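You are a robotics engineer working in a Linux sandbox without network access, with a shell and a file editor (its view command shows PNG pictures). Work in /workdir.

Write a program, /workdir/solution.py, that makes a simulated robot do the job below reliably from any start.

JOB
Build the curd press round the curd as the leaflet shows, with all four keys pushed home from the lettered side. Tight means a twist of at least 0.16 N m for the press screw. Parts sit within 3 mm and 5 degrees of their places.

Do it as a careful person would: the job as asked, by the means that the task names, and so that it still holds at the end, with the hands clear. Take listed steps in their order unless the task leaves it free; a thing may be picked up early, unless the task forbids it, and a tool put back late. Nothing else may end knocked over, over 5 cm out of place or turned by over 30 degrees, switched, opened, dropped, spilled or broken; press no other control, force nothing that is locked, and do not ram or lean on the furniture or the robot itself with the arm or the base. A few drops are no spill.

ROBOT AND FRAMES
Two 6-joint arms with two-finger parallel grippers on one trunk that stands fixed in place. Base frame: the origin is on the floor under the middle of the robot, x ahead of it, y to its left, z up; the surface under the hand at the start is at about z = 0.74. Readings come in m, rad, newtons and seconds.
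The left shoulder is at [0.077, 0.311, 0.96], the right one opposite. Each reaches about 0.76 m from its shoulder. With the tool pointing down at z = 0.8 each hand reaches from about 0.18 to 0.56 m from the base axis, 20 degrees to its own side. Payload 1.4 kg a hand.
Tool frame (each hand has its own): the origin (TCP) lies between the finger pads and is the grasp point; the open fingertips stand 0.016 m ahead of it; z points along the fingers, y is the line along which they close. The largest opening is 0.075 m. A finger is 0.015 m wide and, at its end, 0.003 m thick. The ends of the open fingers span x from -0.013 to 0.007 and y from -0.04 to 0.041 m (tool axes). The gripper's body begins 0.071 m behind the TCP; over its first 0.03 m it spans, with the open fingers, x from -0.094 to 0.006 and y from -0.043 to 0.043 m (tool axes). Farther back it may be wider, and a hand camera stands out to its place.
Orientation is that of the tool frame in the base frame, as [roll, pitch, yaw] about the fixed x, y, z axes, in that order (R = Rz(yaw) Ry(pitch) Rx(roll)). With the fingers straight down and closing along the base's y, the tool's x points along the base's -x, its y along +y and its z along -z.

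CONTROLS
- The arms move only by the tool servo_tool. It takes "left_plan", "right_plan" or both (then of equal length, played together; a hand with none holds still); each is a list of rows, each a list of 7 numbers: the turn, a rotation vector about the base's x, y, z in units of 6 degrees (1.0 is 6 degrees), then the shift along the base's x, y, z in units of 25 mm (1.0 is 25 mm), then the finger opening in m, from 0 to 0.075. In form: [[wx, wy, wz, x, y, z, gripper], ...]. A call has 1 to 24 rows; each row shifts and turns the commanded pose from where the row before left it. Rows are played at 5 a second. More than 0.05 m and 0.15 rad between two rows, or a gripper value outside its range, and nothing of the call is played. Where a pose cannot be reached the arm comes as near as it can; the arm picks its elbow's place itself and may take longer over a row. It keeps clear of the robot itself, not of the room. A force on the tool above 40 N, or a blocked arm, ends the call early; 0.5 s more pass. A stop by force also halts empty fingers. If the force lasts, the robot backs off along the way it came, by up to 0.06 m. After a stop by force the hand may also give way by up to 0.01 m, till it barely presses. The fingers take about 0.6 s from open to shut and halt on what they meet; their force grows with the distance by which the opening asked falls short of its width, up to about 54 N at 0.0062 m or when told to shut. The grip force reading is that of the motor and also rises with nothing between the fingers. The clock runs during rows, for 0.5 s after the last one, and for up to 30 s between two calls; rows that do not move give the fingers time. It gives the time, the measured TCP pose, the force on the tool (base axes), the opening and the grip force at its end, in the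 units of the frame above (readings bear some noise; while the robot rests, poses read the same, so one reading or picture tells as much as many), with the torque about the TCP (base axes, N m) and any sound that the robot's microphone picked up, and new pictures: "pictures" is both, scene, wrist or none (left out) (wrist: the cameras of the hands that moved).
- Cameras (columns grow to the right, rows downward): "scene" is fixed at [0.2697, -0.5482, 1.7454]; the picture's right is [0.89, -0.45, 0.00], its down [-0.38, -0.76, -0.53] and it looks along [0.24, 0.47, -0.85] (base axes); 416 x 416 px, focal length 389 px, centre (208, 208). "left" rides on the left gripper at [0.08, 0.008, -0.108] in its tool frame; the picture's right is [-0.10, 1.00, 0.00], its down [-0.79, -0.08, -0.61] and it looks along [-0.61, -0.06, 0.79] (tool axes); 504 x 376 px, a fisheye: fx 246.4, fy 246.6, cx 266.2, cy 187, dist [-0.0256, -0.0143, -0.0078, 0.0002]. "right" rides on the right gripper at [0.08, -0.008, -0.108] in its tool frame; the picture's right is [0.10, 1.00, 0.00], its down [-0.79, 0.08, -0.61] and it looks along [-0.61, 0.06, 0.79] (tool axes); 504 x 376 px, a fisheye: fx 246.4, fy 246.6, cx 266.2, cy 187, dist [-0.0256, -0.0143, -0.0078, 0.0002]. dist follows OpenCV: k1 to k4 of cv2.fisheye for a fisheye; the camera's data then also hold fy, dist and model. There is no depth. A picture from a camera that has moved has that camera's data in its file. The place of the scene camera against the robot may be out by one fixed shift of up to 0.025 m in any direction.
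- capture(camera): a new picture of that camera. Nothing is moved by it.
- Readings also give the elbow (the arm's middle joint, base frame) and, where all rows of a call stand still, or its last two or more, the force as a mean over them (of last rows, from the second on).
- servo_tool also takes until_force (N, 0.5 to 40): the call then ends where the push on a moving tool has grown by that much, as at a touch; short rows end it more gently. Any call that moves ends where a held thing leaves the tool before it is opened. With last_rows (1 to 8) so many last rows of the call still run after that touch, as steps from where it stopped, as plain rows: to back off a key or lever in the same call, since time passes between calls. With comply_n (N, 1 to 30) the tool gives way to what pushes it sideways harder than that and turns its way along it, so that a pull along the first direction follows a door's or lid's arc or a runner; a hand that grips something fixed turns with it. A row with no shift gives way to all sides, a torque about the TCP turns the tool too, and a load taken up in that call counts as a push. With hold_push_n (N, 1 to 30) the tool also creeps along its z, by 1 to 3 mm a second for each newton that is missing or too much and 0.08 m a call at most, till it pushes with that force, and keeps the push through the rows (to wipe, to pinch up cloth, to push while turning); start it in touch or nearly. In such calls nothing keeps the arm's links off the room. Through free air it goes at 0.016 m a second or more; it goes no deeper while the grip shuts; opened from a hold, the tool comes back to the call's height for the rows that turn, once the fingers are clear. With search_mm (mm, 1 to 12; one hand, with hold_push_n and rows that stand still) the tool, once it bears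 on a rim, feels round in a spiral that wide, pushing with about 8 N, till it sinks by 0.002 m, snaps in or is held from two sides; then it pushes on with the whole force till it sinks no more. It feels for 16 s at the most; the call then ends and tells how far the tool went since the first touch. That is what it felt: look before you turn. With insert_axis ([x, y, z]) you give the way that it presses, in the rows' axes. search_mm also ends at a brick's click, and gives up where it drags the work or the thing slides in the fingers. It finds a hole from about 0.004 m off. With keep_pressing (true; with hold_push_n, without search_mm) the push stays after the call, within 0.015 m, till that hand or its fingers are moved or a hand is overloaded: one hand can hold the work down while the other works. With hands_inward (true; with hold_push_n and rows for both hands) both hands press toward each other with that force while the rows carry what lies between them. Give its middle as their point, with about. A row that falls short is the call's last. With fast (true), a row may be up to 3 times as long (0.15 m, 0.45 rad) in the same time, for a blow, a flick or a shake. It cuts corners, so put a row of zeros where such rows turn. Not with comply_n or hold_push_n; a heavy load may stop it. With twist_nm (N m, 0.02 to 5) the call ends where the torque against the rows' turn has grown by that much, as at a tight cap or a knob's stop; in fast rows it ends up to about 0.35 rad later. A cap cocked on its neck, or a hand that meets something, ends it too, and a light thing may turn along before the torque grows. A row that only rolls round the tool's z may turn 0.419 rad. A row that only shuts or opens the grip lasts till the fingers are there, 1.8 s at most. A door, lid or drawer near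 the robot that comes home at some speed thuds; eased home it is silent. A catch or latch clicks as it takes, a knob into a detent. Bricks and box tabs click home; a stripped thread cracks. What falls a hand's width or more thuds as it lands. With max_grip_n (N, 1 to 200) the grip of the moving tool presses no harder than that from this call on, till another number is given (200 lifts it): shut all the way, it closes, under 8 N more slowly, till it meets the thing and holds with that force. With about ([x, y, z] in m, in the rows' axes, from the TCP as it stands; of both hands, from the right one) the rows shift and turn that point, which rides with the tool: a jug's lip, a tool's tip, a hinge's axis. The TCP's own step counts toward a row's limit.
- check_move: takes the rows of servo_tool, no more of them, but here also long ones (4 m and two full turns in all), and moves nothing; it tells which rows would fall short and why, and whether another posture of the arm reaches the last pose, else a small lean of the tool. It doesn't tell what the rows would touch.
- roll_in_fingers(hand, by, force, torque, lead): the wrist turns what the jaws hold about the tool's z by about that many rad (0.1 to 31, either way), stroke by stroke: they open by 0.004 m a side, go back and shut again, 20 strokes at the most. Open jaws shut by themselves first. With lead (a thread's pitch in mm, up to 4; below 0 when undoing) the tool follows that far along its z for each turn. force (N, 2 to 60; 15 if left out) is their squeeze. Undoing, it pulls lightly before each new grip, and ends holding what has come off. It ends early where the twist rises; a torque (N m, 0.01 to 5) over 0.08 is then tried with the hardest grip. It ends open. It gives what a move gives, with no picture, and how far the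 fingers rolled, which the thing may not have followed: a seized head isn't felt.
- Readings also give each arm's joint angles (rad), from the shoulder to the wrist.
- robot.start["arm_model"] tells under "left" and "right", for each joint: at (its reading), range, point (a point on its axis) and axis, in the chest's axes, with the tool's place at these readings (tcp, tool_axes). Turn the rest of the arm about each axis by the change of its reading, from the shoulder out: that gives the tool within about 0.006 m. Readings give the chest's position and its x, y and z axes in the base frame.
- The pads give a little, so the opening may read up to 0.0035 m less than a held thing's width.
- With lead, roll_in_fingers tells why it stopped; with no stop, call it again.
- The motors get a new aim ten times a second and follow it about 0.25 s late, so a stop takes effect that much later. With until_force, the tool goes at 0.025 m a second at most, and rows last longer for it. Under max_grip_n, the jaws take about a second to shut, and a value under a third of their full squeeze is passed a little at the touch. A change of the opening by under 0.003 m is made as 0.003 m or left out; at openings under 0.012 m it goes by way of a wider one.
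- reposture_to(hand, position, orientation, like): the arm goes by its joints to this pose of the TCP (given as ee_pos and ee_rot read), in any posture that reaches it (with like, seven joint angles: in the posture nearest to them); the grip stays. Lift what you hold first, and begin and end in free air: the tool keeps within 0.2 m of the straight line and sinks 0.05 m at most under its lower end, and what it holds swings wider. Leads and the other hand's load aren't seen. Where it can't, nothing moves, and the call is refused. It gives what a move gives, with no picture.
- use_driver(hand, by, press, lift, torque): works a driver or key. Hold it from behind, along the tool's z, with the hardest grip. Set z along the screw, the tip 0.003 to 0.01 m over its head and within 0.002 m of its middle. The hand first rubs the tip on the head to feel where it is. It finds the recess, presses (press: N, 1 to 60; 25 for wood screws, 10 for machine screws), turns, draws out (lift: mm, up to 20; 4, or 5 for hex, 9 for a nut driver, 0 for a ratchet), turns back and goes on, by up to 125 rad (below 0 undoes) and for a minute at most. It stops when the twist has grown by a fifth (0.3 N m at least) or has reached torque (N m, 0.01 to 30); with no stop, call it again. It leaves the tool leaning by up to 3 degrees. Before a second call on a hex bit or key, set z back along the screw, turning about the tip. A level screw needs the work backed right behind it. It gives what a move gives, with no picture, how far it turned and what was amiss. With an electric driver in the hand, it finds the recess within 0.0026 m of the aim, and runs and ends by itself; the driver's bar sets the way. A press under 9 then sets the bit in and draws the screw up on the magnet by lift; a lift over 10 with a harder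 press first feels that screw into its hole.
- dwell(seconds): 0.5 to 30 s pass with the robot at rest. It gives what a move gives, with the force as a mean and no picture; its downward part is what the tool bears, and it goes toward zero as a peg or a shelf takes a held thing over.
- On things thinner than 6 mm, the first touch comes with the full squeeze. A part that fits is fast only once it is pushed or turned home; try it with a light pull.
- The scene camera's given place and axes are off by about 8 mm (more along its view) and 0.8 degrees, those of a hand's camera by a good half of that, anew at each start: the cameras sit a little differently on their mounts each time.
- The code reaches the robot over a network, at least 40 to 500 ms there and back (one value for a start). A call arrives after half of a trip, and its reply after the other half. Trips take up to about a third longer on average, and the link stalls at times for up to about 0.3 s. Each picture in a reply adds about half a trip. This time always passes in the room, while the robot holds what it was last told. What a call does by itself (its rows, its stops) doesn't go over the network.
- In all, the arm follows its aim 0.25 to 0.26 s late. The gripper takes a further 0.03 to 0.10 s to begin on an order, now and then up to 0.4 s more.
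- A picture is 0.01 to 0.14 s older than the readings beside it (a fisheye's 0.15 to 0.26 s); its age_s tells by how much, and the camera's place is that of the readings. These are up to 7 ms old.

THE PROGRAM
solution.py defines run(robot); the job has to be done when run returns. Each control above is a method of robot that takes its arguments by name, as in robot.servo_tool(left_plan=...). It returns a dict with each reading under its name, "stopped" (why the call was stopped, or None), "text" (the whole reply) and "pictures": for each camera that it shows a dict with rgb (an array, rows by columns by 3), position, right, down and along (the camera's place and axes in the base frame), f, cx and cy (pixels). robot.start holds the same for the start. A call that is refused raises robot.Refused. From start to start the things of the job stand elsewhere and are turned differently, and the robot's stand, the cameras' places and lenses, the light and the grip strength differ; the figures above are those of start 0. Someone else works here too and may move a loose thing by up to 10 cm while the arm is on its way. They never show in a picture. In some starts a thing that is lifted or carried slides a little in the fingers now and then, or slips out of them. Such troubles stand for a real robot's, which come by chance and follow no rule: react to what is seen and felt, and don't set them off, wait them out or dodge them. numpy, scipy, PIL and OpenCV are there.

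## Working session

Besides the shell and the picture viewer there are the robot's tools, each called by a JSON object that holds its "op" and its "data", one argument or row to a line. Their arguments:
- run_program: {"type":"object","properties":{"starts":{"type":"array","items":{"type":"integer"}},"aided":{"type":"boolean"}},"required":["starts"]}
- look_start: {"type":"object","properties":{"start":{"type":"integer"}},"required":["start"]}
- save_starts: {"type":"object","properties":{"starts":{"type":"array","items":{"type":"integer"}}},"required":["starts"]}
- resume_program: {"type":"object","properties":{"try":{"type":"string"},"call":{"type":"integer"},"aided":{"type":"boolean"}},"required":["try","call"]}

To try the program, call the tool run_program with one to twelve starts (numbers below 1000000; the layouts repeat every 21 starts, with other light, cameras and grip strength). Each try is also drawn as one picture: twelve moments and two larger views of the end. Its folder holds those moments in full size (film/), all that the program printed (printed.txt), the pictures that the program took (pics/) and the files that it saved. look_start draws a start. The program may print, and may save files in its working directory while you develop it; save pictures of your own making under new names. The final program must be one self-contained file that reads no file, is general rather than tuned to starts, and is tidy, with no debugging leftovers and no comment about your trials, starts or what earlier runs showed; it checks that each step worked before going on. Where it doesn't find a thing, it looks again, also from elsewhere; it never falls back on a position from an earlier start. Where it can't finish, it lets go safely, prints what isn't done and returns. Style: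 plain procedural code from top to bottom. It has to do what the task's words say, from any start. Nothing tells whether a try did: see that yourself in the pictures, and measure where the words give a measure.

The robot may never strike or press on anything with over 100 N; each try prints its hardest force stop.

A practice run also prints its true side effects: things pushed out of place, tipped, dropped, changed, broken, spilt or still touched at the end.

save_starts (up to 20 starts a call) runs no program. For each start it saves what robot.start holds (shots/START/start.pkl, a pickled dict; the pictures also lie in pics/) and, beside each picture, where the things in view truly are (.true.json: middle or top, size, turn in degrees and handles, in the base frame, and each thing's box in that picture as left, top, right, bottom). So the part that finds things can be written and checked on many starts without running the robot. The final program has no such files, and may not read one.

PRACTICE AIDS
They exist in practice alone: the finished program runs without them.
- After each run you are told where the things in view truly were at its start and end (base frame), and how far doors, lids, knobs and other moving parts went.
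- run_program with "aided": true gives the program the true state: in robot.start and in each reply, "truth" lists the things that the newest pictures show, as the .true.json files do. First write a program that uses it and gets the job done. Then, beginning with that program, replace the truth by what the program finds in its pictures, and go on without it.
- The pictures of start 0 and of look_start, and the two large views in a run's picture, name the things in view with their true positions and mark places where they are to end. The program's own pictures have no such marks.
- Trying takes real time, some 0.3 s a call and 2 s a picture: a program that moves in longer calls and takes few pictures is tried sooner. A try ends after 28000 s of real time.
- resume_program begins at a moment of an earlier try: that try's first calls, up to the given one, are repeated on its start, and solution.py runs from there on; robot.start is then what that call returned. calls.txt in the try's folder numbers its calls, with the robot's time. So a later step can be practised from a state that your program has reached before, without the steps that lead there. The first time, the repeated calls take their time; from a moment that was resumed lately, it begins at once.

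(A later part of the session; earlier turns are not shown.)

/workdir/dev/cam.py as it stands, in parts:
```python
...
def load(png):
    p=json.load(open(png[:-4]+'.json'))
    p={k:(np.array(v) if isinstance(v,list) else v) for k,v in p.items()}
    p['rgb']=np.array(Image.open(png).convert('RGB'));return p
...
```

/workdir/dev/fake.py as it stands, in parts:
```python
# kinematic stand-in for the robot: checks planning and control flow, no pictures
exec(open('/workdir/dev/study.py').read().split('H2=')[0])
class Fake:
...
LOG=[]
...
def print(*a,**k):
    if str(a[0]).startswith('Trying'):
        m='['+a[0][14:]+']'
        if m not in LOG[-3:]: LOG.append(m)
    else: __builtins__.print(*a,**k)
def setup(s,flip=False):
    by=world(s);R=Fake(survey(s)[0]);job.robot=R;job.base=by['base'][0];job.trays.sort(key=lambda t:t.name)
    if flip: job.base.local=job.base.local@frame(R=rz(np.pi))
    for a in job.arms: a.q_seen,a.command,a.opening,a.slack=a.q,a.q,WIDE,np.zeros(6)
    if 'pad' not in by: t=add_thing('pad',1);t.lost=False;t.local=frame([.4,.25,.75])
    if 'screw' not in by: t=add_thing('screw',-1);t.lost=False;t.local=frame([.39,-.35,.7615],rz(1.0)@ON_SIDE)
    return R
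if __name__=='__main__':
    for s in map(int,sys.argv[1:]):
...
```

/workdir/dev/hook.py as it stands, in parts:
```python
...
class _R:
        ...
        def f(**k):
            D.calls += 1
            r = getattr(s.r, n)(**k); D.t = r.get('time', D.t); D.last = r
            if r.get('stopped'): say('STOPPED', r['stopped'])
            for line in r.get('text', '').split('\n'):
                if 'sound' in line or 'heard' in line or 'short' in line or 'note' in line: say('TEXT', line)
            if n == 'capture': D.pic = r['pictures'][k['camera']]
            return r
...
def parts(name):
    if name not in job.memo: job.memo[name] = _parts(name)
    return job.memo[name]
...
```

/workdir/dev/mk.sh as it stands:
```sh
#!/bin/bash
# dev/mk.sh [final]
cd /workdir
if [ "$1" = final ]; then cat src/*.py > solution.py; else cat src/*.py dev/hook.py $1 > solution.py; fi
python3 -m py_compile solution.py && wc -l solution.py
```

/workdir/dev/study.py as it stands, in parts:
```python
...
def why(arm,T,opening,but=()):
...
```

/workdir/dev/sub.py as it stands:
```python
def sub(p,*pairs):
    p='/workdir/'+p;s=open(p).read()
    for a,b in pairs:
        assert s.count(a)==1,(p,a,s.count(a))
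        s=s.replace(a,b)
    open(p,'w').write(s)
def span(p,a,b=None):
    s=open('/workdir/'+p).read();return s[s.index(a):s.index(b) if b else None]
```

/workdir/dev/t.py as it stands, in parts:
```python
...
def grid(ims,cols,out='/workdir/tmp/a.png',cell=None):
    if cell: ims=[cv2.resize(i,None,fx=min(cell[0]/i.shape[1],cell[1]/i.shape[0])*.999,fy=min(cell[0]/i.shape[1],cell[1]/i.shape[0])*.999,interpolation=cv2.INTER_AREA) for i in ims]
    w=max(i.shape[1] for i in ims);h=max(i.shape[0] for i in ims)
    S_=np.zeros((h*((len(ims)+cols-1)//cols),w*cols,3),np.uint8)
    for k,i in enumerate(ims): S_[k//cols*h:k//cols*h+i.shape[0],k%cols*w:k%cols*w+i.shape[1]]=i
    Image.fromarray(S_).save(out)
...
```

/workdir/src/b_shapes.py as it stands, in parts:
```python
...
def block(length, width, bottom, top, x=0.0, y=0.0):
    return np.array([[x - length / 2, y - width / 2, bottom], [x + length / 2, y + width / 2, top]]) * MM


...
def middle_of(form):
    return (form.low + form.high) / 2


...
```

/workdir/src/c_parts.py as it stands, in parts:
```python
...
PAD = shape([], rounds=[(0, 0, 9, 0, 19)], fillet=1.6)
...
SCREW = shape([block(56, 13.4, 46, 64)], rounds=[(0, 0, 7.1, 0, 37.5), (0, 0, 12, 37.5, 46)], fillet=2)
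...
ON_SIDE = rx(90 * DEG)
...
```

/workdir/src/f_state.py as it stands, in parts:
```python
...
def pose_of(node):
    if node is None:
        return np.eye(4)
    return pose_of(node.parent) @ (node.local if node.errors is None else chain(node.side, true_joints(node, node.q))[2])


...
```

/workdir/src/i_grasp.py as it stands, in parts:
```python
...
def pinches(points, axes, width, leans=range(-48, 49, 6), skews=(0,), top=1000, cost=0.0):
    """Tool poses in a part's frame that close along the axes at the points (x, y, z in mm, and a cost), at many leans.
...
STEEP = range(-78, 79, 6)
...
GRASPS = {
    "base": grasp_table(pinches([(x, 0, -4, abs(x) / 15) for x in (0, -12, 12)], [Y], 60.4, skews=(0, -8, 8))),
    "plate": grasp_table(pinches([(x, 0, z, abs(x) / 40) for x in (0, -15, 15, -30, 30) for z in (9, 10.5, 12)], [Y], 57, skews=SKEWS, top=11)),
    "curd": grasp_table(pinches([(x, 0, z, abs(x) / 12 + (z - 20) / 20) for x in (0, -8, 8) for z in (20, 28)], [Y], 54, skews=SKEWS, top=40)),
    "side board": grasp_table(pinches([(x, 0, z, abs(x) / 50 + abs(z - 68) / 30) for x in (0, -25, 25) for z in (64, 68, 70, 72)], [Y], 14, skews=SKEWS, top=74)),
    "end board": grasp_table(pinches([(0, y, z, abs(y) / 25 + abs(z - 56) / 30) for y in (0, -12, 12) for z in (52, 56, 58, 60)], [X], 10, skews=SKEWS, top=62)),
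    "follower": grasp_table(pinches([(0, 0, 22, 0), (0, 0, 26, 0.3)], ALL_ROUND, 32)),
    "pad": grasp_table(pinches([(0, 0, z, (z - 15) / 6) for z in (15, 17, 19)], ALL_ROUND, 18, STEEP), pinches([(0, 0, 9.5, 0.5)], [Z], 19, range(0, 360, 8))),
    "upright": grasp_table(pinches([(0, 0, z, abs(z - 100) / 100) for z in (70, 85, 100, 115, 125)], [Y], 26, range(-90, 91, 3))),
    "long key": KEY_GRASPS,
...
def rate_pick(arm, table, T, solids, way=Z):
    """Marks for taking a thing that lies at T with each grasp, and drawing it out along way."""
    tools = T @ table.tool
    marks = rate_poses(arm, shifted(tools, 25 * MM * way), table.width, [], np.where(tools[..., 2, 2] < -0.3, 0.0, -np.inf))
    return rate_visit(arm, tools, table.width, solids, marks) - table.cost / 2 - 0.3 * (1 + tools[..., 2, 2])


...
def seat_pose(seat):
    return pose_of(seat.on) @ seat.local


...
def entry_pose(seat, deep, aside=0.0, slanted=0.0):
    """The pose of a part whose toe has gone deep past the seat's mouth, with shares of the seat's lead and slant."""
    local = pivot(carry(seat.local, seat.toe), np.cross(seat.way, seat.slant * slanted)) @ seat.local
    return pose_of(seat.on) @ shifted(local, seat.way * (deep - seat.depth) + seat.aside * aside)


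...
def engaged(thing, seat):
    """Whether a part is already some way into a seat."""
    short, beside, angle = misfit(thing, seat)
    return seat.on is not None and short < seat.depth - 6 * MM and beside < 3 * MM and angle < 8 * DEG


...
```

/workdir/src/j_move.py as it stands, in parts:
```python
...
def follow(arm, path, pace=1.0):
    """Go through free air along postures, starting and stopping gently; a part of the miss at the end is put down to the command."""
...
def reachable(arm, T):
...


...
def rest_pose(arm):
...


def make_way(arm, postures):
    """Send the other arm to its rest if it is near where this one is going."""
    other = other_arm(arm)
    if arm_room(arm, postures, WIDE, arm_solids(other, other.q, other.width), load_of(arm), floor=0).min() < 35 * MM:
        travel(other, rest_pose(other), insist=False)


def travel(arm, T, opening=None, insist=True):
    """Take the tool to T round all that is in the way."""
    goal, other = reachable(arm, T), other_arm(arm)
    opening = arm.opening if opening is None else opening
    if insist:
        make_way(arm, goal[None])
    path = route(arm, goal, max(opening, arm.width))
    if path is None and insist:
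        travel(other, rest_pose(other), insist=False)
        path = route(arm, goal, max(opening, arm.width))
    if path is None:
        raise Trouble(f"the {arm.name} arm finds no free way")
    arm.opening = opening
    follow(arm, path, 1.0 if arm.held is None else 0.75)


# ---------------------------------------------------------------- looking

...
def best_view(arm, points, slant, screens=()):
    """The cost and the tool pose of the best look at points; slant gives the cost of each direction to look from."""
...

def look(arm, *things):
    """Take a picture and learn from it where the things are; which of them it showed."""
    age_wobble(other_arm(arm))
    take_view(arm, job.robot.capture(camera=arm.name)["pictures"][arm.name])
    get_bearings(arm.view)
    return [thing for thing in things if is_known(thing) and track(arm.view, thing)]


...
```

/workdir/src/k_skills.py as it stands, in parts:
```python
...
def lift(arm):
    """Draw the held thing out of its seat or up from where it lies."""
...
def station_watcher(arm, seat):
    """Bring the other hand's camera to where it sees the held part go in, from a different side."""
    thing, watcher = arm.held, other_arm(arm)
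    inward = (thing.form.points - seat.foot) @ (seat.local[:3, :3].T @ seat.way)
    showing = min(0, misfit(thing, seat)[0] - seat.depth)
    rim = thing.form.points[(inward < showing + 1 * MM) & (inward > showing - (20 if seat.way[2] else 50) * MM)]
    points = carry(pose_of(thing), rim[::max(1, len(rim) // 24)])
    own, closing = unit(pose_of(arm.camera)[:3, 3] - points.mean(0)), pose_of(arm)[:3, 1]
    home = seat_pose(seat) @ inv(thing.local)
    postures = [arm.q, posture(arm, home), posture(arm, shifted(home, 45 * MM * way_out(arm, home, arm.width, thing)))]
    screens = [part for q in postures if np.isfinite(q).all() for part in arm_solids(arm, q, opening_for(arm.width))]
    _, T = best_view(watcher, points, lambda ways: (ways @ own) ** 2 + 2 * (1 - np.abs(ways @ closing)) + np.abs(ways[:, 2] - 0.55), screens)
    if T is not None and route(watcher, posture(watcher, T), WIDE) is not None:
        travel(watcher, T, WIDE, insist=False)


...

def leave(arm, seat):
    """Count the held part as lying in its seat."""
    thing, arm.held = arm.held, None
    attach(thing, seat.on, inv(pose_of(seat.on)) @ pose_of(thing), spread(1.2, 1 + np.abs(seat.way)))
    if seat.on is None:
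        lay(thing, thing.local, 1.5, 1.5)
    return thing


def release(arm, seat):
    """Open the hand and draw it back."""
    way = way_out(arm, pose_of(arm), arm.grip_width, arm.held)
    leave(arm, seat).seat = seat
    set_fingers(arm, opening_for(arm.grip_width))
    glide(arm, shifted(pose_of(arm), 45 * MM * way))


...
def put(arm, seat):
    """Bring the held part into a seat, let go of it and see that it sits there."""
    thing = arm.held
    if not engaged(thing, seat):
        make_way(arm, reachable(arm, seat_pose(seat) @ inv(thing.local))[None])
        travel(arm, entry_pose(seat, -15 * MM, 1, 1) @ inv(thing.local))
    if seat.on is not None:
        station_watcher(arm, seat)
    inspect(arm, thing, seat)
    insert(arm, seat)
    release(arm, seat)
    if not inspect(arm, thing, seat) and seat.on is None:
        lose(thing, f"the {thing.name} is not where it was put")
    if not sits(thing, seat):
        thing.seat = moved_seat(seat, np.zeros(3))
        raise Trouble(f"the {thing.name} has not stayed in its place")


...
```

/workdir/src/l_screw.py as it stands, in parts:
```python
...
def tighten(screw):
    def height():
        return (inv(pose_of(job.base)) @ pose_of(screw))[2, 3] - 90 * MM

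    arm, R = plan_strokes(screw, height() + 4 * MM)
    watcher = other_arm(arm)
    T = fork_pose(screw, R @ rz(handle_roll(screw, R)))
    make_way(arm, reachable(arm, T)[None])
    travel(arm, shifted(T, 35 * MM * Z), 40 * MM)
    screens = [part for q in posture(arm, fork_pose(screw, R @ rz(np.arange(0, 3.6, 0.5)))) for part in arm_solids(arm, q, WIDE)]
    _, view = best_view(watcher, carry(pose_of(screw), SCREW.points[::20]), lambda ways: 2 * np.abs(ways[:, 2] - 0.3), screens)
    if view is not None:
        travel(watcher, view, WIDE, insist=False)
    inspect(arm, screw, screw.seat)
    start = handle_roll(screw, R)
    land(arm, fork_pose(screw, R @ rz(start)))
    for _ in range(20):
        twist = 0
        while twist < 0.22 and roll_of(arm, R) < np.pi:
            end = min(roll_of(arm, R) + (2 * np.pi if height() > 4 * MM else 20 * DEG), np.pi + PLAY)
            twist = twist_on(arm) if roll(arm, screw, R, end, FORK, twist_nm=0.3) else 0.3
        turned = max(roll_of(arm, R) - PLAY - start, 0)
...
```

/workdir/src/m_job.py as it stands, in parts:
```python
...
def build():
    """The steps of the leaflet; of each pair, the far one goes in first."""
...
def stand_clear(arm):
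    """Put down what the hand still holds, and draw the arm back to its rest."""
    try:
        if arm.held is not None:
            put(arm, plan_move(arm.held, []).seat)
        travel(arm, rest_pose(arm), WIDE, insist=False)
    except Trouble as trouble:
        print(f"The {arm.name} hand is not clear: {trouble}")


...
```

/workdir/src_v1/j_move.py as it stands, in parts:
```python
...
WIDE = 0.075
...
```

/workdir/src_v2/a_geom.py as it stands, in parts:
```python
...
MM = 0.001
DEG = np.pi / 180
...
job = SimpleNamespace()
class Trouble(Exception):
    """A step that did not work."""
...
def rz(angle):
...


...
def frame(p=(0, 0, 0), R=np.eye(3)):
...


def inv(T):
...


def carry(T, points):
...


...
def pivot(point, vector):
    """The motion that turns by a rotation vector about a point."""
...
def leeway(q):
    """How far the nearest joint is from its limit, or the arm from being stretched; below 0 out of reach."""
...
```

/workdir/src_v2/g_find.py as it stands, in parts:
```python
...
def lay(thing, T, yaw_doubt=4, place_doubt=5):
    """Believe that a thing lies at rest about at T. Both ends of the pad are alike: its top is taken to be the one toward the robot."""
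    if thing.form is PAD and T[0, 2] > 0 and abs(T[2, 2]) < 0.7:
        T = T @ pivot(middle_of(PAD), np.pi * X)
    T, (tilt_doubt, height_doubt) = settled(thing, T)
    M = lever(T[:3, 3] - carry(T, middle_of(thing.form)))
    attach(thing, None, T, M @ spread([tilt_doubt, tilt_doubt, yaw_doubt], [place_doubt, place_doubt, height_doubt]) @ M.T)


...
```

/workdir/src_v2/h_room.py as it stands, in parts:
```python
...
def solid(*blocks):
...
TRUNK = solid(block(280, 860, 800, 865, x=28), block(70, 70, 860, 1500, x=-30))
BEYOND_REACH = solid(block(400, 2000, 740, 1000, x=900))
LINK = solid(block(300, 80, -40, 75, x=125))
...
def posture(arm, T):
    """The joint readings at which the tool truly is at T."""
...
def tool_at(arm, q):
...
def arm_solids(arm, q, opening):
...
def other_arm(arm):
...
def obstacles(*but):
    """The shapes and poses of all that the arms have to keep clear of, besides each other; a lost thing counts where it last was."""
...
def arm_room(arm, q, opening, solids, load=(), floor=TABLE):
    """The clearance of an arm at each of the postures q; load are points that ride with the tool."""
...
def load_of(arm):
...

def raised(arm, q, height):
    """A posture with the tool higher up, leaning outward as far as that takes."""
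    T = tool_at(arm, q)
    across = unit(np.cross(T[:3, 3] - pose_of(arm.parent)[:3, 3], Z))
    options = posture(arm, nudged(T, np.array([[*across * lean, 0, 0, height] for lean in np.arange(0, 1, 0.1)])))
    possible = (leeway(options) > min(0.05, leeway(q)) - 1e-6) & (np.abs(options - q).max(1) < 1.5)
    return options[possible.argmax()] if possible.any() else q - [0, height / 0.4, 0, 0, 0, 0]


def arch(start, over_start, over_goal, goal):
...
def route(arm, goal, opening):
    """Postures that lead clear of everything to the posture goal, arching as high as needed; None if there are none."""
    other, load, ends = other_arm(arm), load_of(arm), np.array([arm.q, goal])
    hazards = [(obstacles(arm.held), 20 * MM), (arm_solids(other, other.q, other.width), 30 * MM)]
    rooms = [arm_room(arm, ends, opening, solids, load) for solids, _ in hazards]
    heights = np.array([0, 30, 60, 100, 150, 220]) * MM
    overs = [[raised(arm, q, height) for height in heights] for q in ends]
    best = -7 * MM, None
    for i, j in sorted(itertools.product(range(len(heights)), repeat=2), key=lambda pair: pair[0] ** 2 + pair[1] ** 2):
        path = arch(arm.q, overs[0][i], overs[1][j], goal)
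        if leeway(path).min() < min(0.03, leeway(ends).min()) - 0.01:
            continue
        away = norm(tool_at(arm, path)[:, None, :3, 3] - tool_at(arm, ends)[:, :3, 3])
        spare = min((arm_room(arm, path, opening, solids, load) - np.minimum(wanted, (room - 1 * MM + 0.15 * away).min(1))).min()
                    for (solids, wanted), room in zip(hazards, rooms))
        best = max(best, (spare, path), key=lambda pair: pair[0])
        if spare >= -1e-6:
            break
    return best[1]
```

```bash
cd /workdir; cat > tmp/p.py <<'EOF'
import sys;sys.argv=['x']
exec(open('/workdir/dev/fake.py').read().split("if __name__")[0])
R=setup(3);pad=parts('pad')[0];table=GRASPS['pad'];arm=job.arms[0]
job.base.local=frame([.42,0,.785],rz(-15*DEG))
for t in job.things:
    if t.name not in('pad','left tray','right tray','base') and t.local[1,3]>0: t.local=None
for x,y in ((.58,.15),(.63,.15),(.66,.15),(.62,.3),(.66,.3),(.68,.3),(.63,.45),(.6,.55)):
    out=[]
    for yaw in range(0,180,15):
        lay(pad,frame([x,y,.749],rz(yaw*DEG)@ON_SIDE)@frame(-middle_of(PAD)))
        out.append(rate_pick(arm,table,pose_of(pad),obstacles(pad)).max())
    lay(pad,frame([x,y,.74]));out.append(rate_pick(arm,table,pose_of(pad),obstacles(pad)).max())
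    print(x,y,np.round(out,1))
EOF
python3 tmp/p.py 2>&1 | tail -50; grep -h "find pad" runs/016_start3/log.txt | head -3
```

```text
0.58 0.15 [-1.  -0.8 -0.9 -0.8 -0.8 -1.1 -0.8 -0.9 -1.  -0.8 -0.8 -0.8 -0. ]
0.63 0.15 [-1.3 -1.  -1.5 -1.2 -inf -inf -inf -1.2 -1.4 -1.  -1.4 -1.4 -0. ]
0.66 0.15 [-1.5 -1.6 -1.7 -inf -inf -inf -inf -inf -inf -1.8 -inf -1.6 -0.1]
0.62 0.3 [-1.6 -1.3 -0.5 -0.5 -0.8 -0.7 -1.2 -0.7 -0.8 -0.5 -0.4 -1.3 -0. ]
0.66 0.3 [-1.5 -1.6 -1.2 -inf -inf -inf -inf -inf -inf -inf -1.2 -1.6 -0.1]
0.68 0.3 [-1.7 -inf -inf -inf -inf -inf -inf -inf -inf -inf -inf -inf -1. ]
0.63 0.45 [-1.3 -1.4 -inf -inf -inf -inf -inf -inf -inf -inf -inf -1.4 -0. ]
0.6 0.55 [-1.2 -1.4 -1.2 -1.4 -1.4 -1.6 -inf -inf -inf -inf -1.6 -1.4 -0. ]
  12   17.8 find pad True 0.67 [655. 276. 749.]
```

```bash
cd /workdir; python3 - <<'EOF'
exec(open('dev/sub.py').read())
sub('src/i_grasp.py',
 ("ALL_ROUND, 18, STEEP), pinches([(0, 0, 9.5, 0.5)], [Z], 19, range(0, 360, 8))),",
  "ALL_ROUND, 18, STEEP),\n                       pinches([(0, 4, z, 0.3) for z in (12, 16)], [X], 18, STEEP), pinches([(0, y, 9.5, 0.5) for y in (2, 4.5)], [Z], 19, range(108, 253, 6))),"))
sub('src/g_find.py',
 ('''Both ends of the pad are alike: its top is taken to be the one toward the robot."""
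    if thing.form is PAD and T[0, 2] > 0 and abs(T[2, 2]) < 0.7:
        T = T @ pivot(middle_of(PAD), np.pi * X)
''','''The pad is alike at both ends and all round: its top is taken to be toward the robot."""
    if thing.form is PAD and abs(T[2, 2]) < 0.7:
        T = frame(carry(T, middle_of(PAD)), rz(np.arctan2(T[0, 2], -T[1, 2]) % np.pi - np.pi) @ ON_SIDE) @ frame(-middle_of(PAD))
'''))
sub('dev/fake.py',("    return R\n","    for t in parts('pad'): lay(t,t.local)\n    return R\n"))
EOF
python3 tmp/p.py 2>&1 | tail -50
```

```text
0.58 0.15 [-0.2 -0.2 -0.3 -0.3 -0.3 -0.3 -0.3 -0.2 -0.2 -0.2 -0.2 -0.2 -0. ]
0.63 0.15 [-0.3 -0.3 -0.4 -0.4 -0.4 -0.5 -0.4 -0.4 -0.4 -0.3 -0.3 -0.3 -0. ]
0.66 0.15 [-0.4 -0.4 -0.5 -0.8 -0.6 -0.6 -0.6 -0.6 -0.6 -0.6 -inf -0.4 -0.1]
0.62 0.3 [-0.4 -0.4 -0.4 -0.2 -0.3 -0.6 -1.2 -0.6 -0.3 -0.2 -0.4 -0.4 -0. ]
0.66 0.3 [-0.4 -1.2 -1.  -0.8 -0.6 -0.6 -0.6 -0.6 -0.6 -0.7 -0.6 -0.4 -0.1]
0.68 0.3 [-1.  -inf -inf -inf -inf -1.  -0.7 -inf -inf -inf -0.9 -inf -1. ]
0.63 0.45 [-0.4 -1.1 -1.4 -1.4 -1.6 -inf -0.7 -inf -1.6 -1.5 -1.6 -1.3 -0. ]
0.6 0.55 [-0.3 -0.3 -0.3 -0.3 -0.4 -0.5 -0.6 -0.5 -0.5 -0.5 -0.5 -0.4 -0. ]
```

```bash
cd /workdir; ls runs/016_start0 | grep -v ck_ | head -20; ls runs/016_start0/film | tail -3
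```

```text
calls.txt
film
film.png
log.txt
pics
printed.txt
solution.py
v
09_486s.png
10_604s.png
11_731s.png
```

View /workdir/runs/016_start0/film.png

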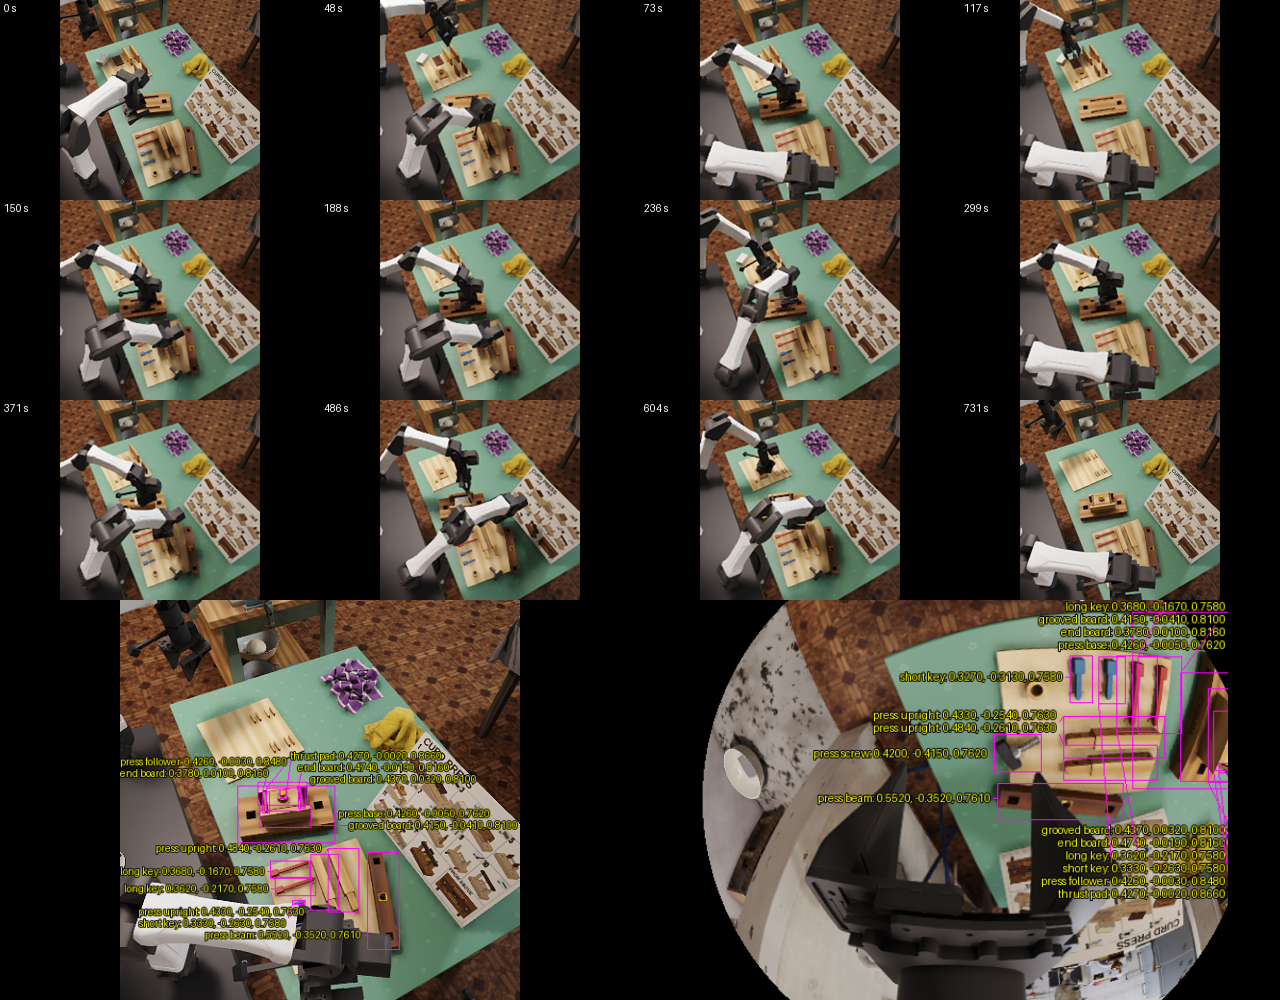

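```bash
cd /workdir; python3 - <<'EOF'
exec(open('dev/sub.py').read())
sub('src/k_skills.py',
 ('''    if not engaged(thing, seat):
        make_way(arm, reachable(arm, seat_pose(seat) @ inv(thing.local))[None])
        travel(arm, entry_pose(seat, -15 * MM, 1, 1) @ inv(thing.local))
''','''    if not engaged(thing, seat):
        if thing.seat and engaged(thing, thing.seat):
            lift(arm)
        make_way(arm, reachable(arm, seat_pose(seat) @ inv(thing.local))[None])
        travel(arm, entry_pose(seat, -15 * MM, 1, 1) @ inv(thing.local))
    thing.seat = seat
'''),
 ("    leave(arm, seat).seat = seat\n","    leave(arm, seat)\n"),
 ("        lay(thing, thing.local, 1.5, 1.5)\n    return thing\n","        lay(thing, thing.local, 1.5, 1.5)\n"))
EOF
echo '{"tries":5,"states":true}' > dev/cfg.json; (timeout 550 python3 dev/fake.py 6 > tmp/o0.txt 2>&1 & timeout 550 python3 dev/fake.py 14 > tmp/o1.txt 2>&1; wait); tail -n 8 tmp/o0.txt tmp/o1.txt; dev/mk.sh
```

```text
==> tmp/o0.txt <==
6 baR0.3 plL0.4 w4.9 cuL0.0 w4.6 siL0.2 w4.4 siL0.9 w5.3 enL0.2 w4.6 enL0.8 w4.2 foL0.0 w4.3 paL2.0> paL0.6 w5.5 upR0.4 w3.8 upR1.1 w3.6 loR0.2 w4.5 [the left arm finds no free way] FAIL loR0.2 w5.4 poke beR1.3 w5.4 shR0.4 w3.7 poke shR0.1 w4.7 poke scR0.0 w3.0 w5.0 | 1036s 431c 240p cpu107

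==> tmp/o1.txt <==
14 baL0.5> baL0.0 plL0.4 w4.6 cuL0.0 w4.7 siL0.2 w4.7 siL0.8 w5.1 enL0.2 w5.0 enL0.7 w4.8 foL0.0 w4.9 paL2.0> paL0.5 w5.5 upR2.2 w3.8 upR0.3 w3.6 loR0.3 w4.5 poke loR0.2 w5.3 poke beR2.3 [the right arm finds no free way] FAIL shR0.5 w3.8 poke shR0.1 w4.7 poke scR0.5 w3.3 w4.7 | 1133s 462c 243p cpu153
2412 solution.py
```

```bash
cd /workdir; cat > tmp/p.py <<'EOF'
import sys;a=sys.argv;sys.argv=['x']
exec(open('/workdir/dev/fake.py').read().split("if __name__")[0])
_s=open('/workdir/dev/study.py').read();exec(_s[_s.index('def why'):])
import traceback
_route=route
def route(arm,goal,opening):
    p=_route(arm,goal,opening)
    if p is None and sys._getframe(1).f_code.co_name=='travel' and sys._getframe(1).f_locals['insist'] and sys._getframe(1).f_lineno>_n:
        o=other_arm(arm);print('FAIL',[f.name for f in traceback.extract_stack()[-5:-1]],arm.name,arm.q.round(2),goal.round(2),pose_of(arm)[:3,3].round(3),tool_at(arm,goal)[:3,3].round(3),'other',pose_of(o)[:3,3].round(2))
        print(' start',why(arm,pose_of(arm),opening,[arm.held]),' goal',why(arm,tool_at(arm,goal),opening,[arm.held]))
        for h in (.03,.1,.22):
            path=arch(arm.q,raised(arm,arm.q,h),raised(arm,goal,h),goal);r=arm_room(arm,path,opening,obstacles(arm.held),load_of(arm));k=r.argmin()
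            print('  ',h,round(leeway(path).min(),2),(r/MM).round()[::2],why(arm,tool_at(arm,path[k]),opening,[arm.held]),(arm_room(arm,path,opening,arm_solids(o,o.q,o.width),load_of(arm)).min()/MM).round())
        raise SystemExit
    return p
import inspect as I
_n=[i for i,l in enumerate(open('/workdir/src/j_move.py'),1) if 'if path is None and insist' in l][0]
os.environ['ONLY']=a[2];setup(int(a[1]));build();print(LOG)
EOF
(python3 tmp/p.py 6 "base,upright,long key" > tmp/o0.txt 2>&1 & python3 tmp/p.py 14 "base,beam" > tmp/o1.txt 2>&1; wait); tail -n 12 tmp/o0.txt tmp/o1.txt | cut -c1-330
```

```text
==> tmp/o0.txt <==
['baR0.3', 'upR0.4', 'w3.8', 'upR1.1', 'w3.6', 'loR0.2', 'w4.5', '[the left arm finds no free way]', 'FAIL', 'loR0.2', 'w5.4', 'poke', 'w5.9']

==> tmp/o1.txt <==
FAIL ['persist', 'advance', 'put', 'travel'] right [0.02 1.16 0.88 0.79 2.26 1.08] [0.89 0.46 1.42 0.84 2.31 0.99] [ 0.623 -0.367  0.796] [0.413 0.002 0.968] other [0.29 0.45 1.  ]
 start lw0.24 24.5 far [-78.  34. -76.  20.]  goal lw0.51 40.9 upright [  87.    0. -117.   28.]
   0.03 0.23 [ 9.  9.  9.  8.  7.  6.  4.  3.  1. -0. -1. -1. -0.  3.  7. 13. 20. 26. 23. 19. 15. 14. 15. 17. 22. 25. 27. 28. 29. 28. 26. 23. 20. 16.] lw0.26 35.8 far [-78.  34. -76.  20.] 24.0
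   0.1 0.12 [ 9.  7.  5.  4.  3.  2.  0. -1. -2. -3. -3. -3. -1.  2.  6. 12. 20. 29. 40. 50. 50. 50. 50. 50. 50. 50. 50. 50. 50. 50. 50. 43. 30. 16.] lw0.12 35.9 far [-78.  34. -76.  20.] 24.0
   0.22 0.16 [  9.   3.  -2.  -5.  -7.  -9. -10. -11. -12. -12.   1.  17.  32.  47.  50.  50.  50.  50.  50.  50.  50.  50.  50.  50.  50.  50.  50.  50.  50.  50.  50.  50.  45.  16.] lw0.22 43.5 far [-6. 22. 14.  2.] 24.0
```

```bash
cd /workdir; sed -i "s/ and sys._getframe(1).f_locals\['insist'\] and sys._getframe(1).f_lineno>_n:/ and (not sys._getframe(1).f_locals['insist'] or sys._getframe(1).f_lineno>_n):/" tmp/p.py; python3 tmp/p.py 6 "base,upright,long key" 2>&1 | tail -n 6 | cut -c1-330; python3 - <<'EOF'
import json,glob,collections
D=collections.defaultdict(list)
for f in sorted(glob.glob('/workdir/shots/*/pics/*.true.json')):
    J=json.load(open(f));L=J if isinstance(J,list) else J.get('things',J)
    for t in L: D[t['name']].append((t.get('centre') or t.get('top'),t.get('size')))
import numpy as np
for n,v in D.items():
    c=np.array([x[0] for x in v]);print(n,len(v),c.min(0),c.max(0),v[0][1])
EOF
```

```text
FAIL ['poke', 'poke', 'make_way', 'travel'] left [ 1.07  0.56  1.79 -0.05  1.69  0.27] [-0.55  0.11  1.63  1.33  1.55 -0.2 ] [ 0.322 -0.159  0.864] [0.29 0.45 1.  ] other [ 0.48 -0.17  0.82]
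 start lw0.69 27.9 trunk [  87.    0. -117.   28.]  goal lw0.21 50.0 table [ -6. -39.  14.   2.]
   0.03 0.17 [28. 29. 30. 32. 35. 39. 44. 50. 43. 34. 24. 12.  4. -2.  4. 21. 24. 38. 50. 50. 50. 50. 50. 50. 50. 50. 50. 50. 50. 50. 50. 50. 50. 50. 50. 50. 50. 50. 50. 50. 50. 50. 50. 50. 50.] lw0.65 -1.7 upright [  87.    0. -117.   28.] 34.0
   0.1 0.18 [28. 32. 37. 43. 50. 50. 50. 50. 49. 42. 36. 33. 34. 39. 50. 50. 50. 50. 50. 50. 50. 50. 50. 50. 50. 50. 50. 50. 50. 50. 50. 50. 50. 50. 50. 50. 50. 50. 50. 50. 50. 50. 50. 50. 50.] lw0.69 27.9 trunk [  87.    0. -117.   28.] 7.0
   0.22 0.16 [28. 40. 50. 50. 50. 50. 50. 50. 50. 50. 50. 50. 50. 50. 50. 50. 50. 50. 50. 50. 50. 50. 50. 50. 50. 50. 50. 50. 50. 50. 50. 50. 50. 50. 50. 50. 50. 50. 50. 50. 50. 50. 50. 50. 50.] lw0.69 27.9 trunk [  87.    0. -117.   28.] -28.0
press base 60 [ 0.428 -0.082  0.762] [0.572 0.082 0.762] [0.27, 0.13, 0.045]
drain plate 60 [0.3   0.26  0.755] [0.507 0.47  0.755] [0.088, 0.057, 0.011]
curd block 60 [0.281 0.333 0.767] [0.385 0.488 0.77 ] [0.084, 0.054, 0.04]
grooved board 120 [0.473 0.298 0.787] [0.629 0.45  0.787] [0.14, 0.014, 0.074]
end board 120 [0.457 0.143 0.781] [0.629 0.295 0.781] [0.07, 0.01, 0.062]
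press upright 120 [ 0.418 -0.371  0.763] [ 0.58  -0.209  0.763] [0.026, 0.026, 0.178]
long key 120 [ 0.344 -0.329  0.758] [ 0.463 -0.122  0.758] [0.016, 0.016, 0.11]
short key 120 [ 0.317 -0.428  0.758] [ 0.428 -0.219  0.758] [0.016, 0.016, 0.064]
press follower 60 [0.311 0.113 0.761] [0.645 0.338 0.765] [0.088, 0.059, 0.031]
thrust pad 57 [0.309 0.106 0.749] [0.65  0.353 0.759] [0.018, 0.018, 0.019]
press beam 60 [ 0.526 -0.504  0.757] [ 0.632 -0.258  0.761] [0.25, 0.04, 0.022]
press screw 3 [ 0.38  -0.504  0.782] [ 0.38  -0.504  0.782] [0.056, 0.024, 0.064]
```

```bash
cd /workdir; python3 - <<'EOF'
import json,numpy as np
d=json.load(open('start0/pics/000_scene.json'));P=np.array(d['position']);A=np.column_stack([d['right'],d['down'],d['along']])
for uv in ((310,147),(270,227),(378,343),(416,226),(240,85),(280,145)):
    r=A@[(uv[0]-d['cx'])/d['f'],(uv[1]-d['cy'])/d['f'],1];print(uv,(P+r*(0.74-P[2])/r[2]).round(3))
EOF
python3 - <<'EOF'
import sys;sys.argv=['x']
exec(open('/workdir/dev/t.py').read())
ims=[np.array(Image.open(sorted(glob.glob(f'/workdir/shots/{s}/pics/*scene.png'))[0]).convert('RGB')) for s in (1,3,6,11,14,17)]
grid(ims,3)
EOF
```

```text
(310, 147) [0.964 0.073 0.74 ]
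(270, 227) [ 0.683 -0.131  0.74 ]
(378, 343) [ 0.751 -0.536  0.74 ]
(416, 226) [ 1.071 -0.321  0.74 ]
(240, 85) [0.901 0.446 0.74 ]
(280, 145) [0.878 0.126 0.74 ]
```

View /workdir/tmp/a.png

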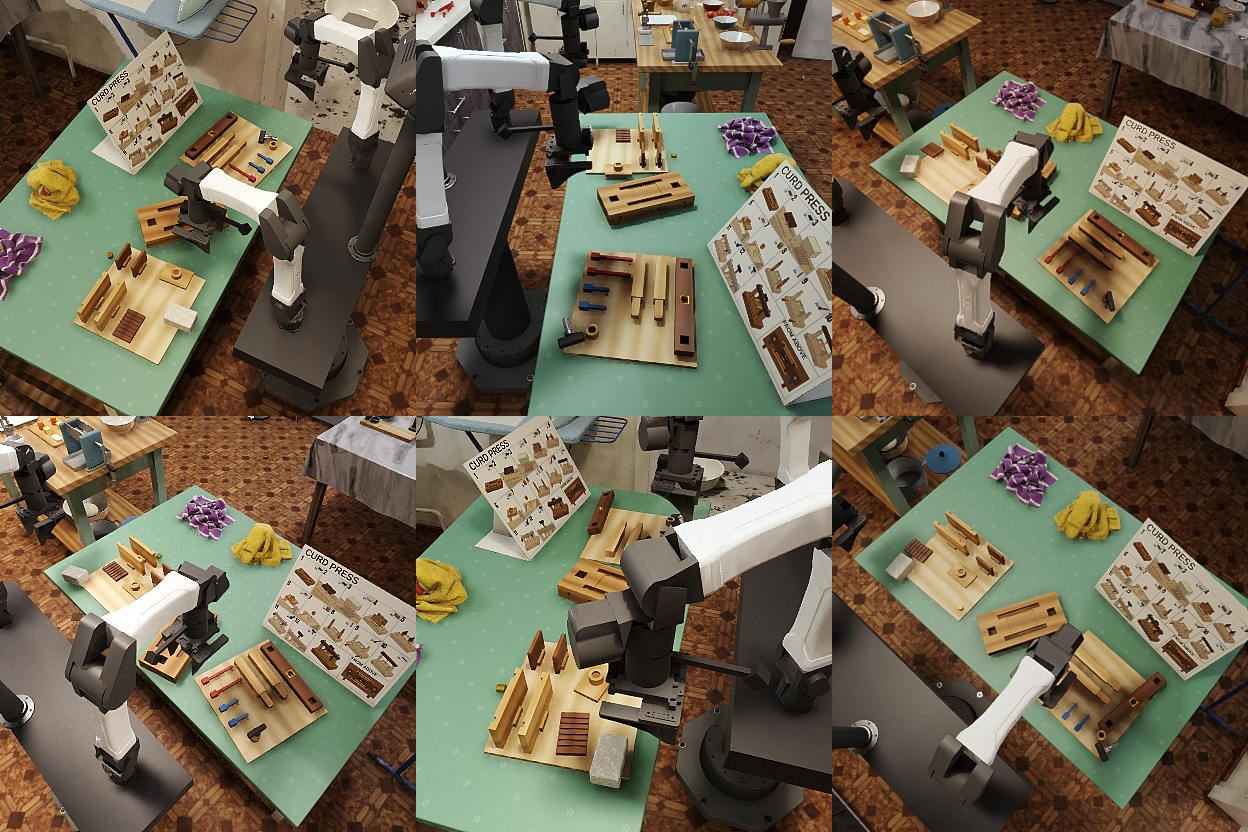

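```bash
cd /workdir; python3 - <<'EOF'
exec(open('dev/sub.py').read())
sub('src/h_room.py',
 ("BEYOND_REACH = solid(block(400, 2000, 740, 1000, x=900))","BEYOND_REACH = solid(*[block(400, 800, 740, top, x=near + 200, y=y) for near, top, y in ((690, 785, -400), (710, 835, -400), (740, 1000, -400), (760, 1000, 400))])"),
 ('''def raised(arm, q, height):
    """A posture with the tool higher up, leaning outward as far as that takes."""''','''def raised(arm, q, height, inward):
    """A posture with the tool higher up and nearer the shoulder, leaning outward as far as that takes."""'''),
 ("np.array([[*across * lean, 0, 0, height] for lean","np.array([[*across * lean, *(np.cross(across, Z) * inward + height * Z)] for lean"),
 ('''    heights = np.array([0, 30, 60, 100, 150, 220]) * MM
    overs = [[raised(arm, q, height) for height in heights] for q in ends]
''','''    lifts = np.array([(0, 0), (30, 0), (60, 0), (100, 0), (70, 60), (150, 0), (140, 100), (220, 0), (200, 160)]) * MM
    overs = [[raised(arm, q, *lift) for lift in lifts] for q in ends]
'''),
 ("range(len(heights))","range(len(lifts))"))
sub('src/j_move.py',(span('src/j_move.py','def make_way(','# ---------------------------------------------------------------- looking'),'''def go_along(arm, path, opening):
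    if path is None:
        raise Trouble(f"the {arm.name} arm finds no free way")
    arm.opening = opening
    follow(arm, path, 1.0 if arm.held is None else 0.75)


def park(arm):
    """Send an arm to its rest; if the other one bars the way, that goes to its own rest first."""
    def way_home(arm):
        return route(arm, reachable(arm, rest_pose(arm)), arm.width)

    other, path = other_arm(arm), way_home(arm)
    if path is None:
        go_along(other, way_home(other), other.opening)
        path = way_home(arm)
    go_along(arm, path, arm.opening)


def make_way(arm, postures):
    """Send the other arm to its rest if it is near where this one is going."""
    other = other_arm(arm)
    if arm_room(arm, postures, WIDE, arm_solids(other, other.q, other.width), load_of(arm), floor=0).min() < 35 * MM:
        park(other)


def travel(arm, T, opening=None):
    """Take the tool to T round all that is in the way."""
    goal, opening = reachable(arm, T), arm.opening if opening is None else opening
    make_way(arm, goal[None])
    path = route(arm, goal, max(opening, arm.width))
    if path is None:
        park(other_arm(arm))
        path = route(arm, goal, max(opening, arm.width))
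    if path is None:
        park(arm)
        path = route(arm, goal, max(opening, arm.width))
    go_along(arm, path, opening)


'''))
sub('src/j_move.py',("def look(arm, *things):",'''def watch(arm, points, slant, screens):
    """Take an arm's camera to the best look at points that it can get to while the other arm stays where it is."""
    _, T = best_view(arm, points, slant, screens)
    path = None if T is None else route(arm, posture(arm, T), WIDE)
    if path is not None:
        go_along(arm, path, WIDE)


def look(arm, *things):'''))
sub('src/k_skills.py',('''    _, T = best_view(watcher, points, lambda ways: (ways @ own) ** 2 + 2 * (1 - np.abs(ways @ closing)) + np.abs(ways[:, 2] - 0.55), screens)
    if T is not None and route(watcher, posture(watcher, T), WIDE) is not None:
        travel(watcher, T, WIDE, insist=False)
''','''    watch(watcher, points, lambda ways: (ways @ own) ** 2 + 2 * (1 - np.abs(ways @ closing)) + np.abs(ways[:, 2] - 0.55), screens)
'''))
sub('src/l_screw.py',('''    _, view = best_view(watcher, carry(pose_of(screw), SCREW.points[::20]), lambda ways: 2 * np.abs(ways[:, 2] - 0.3), screens)
    if view is not None:
        travel(watcher, view, WIDE, insist=False)
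''','''    watch(other_arm(arm), carry(pose_of(screw), SCREW.points[::20]), lambda ways: 2 * np.abs(ways[:, 2] - 0.3), screens)
'''),("    watcher = other_arm(arm)\n",""))
sub('src/m_job.py',("        travel(arm, rest_pose(arm), WIDE, insist=False)\n","        park(arm)\n"))
EOF
grep -n "insist" src/*.py; (timeout 570 python3 dev/fake.py 6 3 11 > tmp/o0.txt 2>&1 & timeout 570 python3 dev/fake.py 14 12 1 > tmp/o1.txt 2>&1; wait); tail -n 8 tmp/o0.txt tmp/o1.txt | sed -E 's/ w[0-9.]+//g'
```

```text
==> tmp/o0.txt <==
6 baR0.3 plL0.4 cuL0.0 siL0.2 siL0.9 enL0.2 enL0.8 foL0.0 paL2.0> paL0.6 upR0.4 upR1.1 loR0.2 poke loR0.2 poke beR1.3 shR0.4 poke shR0.1 poke scR0.0 | 1068s 441c 244p cpu100
3 baL0.1 plL0.4 cuL0.0 siL0.5 siL1.0 enL0.2 enL0.7 foL0.0 paL2.0> paL0.5 upR0.5 upR0.3 loR0.6 poke loR0.2 poke beR0.8 shR0.5 poke shR0.1 poke scR0.5 | 1093s 444c 244p cpu82
11 baL1.3 plL0.4 cuL0.0 siL0.2 siL0.9 enL0.2 enL0.7 foL0.0 paL2.0> paL0.5 upR0.4 upR0.3 loR0.2 poke loR0.2 poke beR0.6 shR0.4 poke shR0.1 poke scR0.0 | 1045s 438c 234p cpu92

==> tmp/o1.txt <==
14 baL0.5> baL0.0 plL0.4 cuL0.0 siL0.2 siL0.8 enL0.2 enL0.7 foL0.0 paL2.0> paL0.5 upR2.2 upR0.3 loR0.3 poke loR0.2 poke beR2.3 shR0.5 poke shR0.1 poke scR0.5 | 1137s 460c 249p cpu118
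12 baL0.5> baL0.0 plL0.4 cuL0.4 siL0.5 siL0.1 enL0.2 enL0.2 foL0.0 paL2.3 paL0.5 upR2.7 upR0.3 loR1.0 poke loR1.0 poke beR0.2 shR1.0> shR0.5 poke shR0.1 poke scR0.5 | 1172s 477c 256p cpu93
1 baL0.0 plL0.4 cuL0.0 siL0.7 siL1.2 enL0.2 enL1.0 foL0.0 paL1.0 upR1.8 upR0.3 loR0.5 poke loR0.2 poke beR0.2 shR0.5 poke shR0.1 poke scR0.5 | 1063s 431c 239p cpu83
```

```bash
cd /workdir; dev/mk.sh
```

```text
2432 solution.py
```

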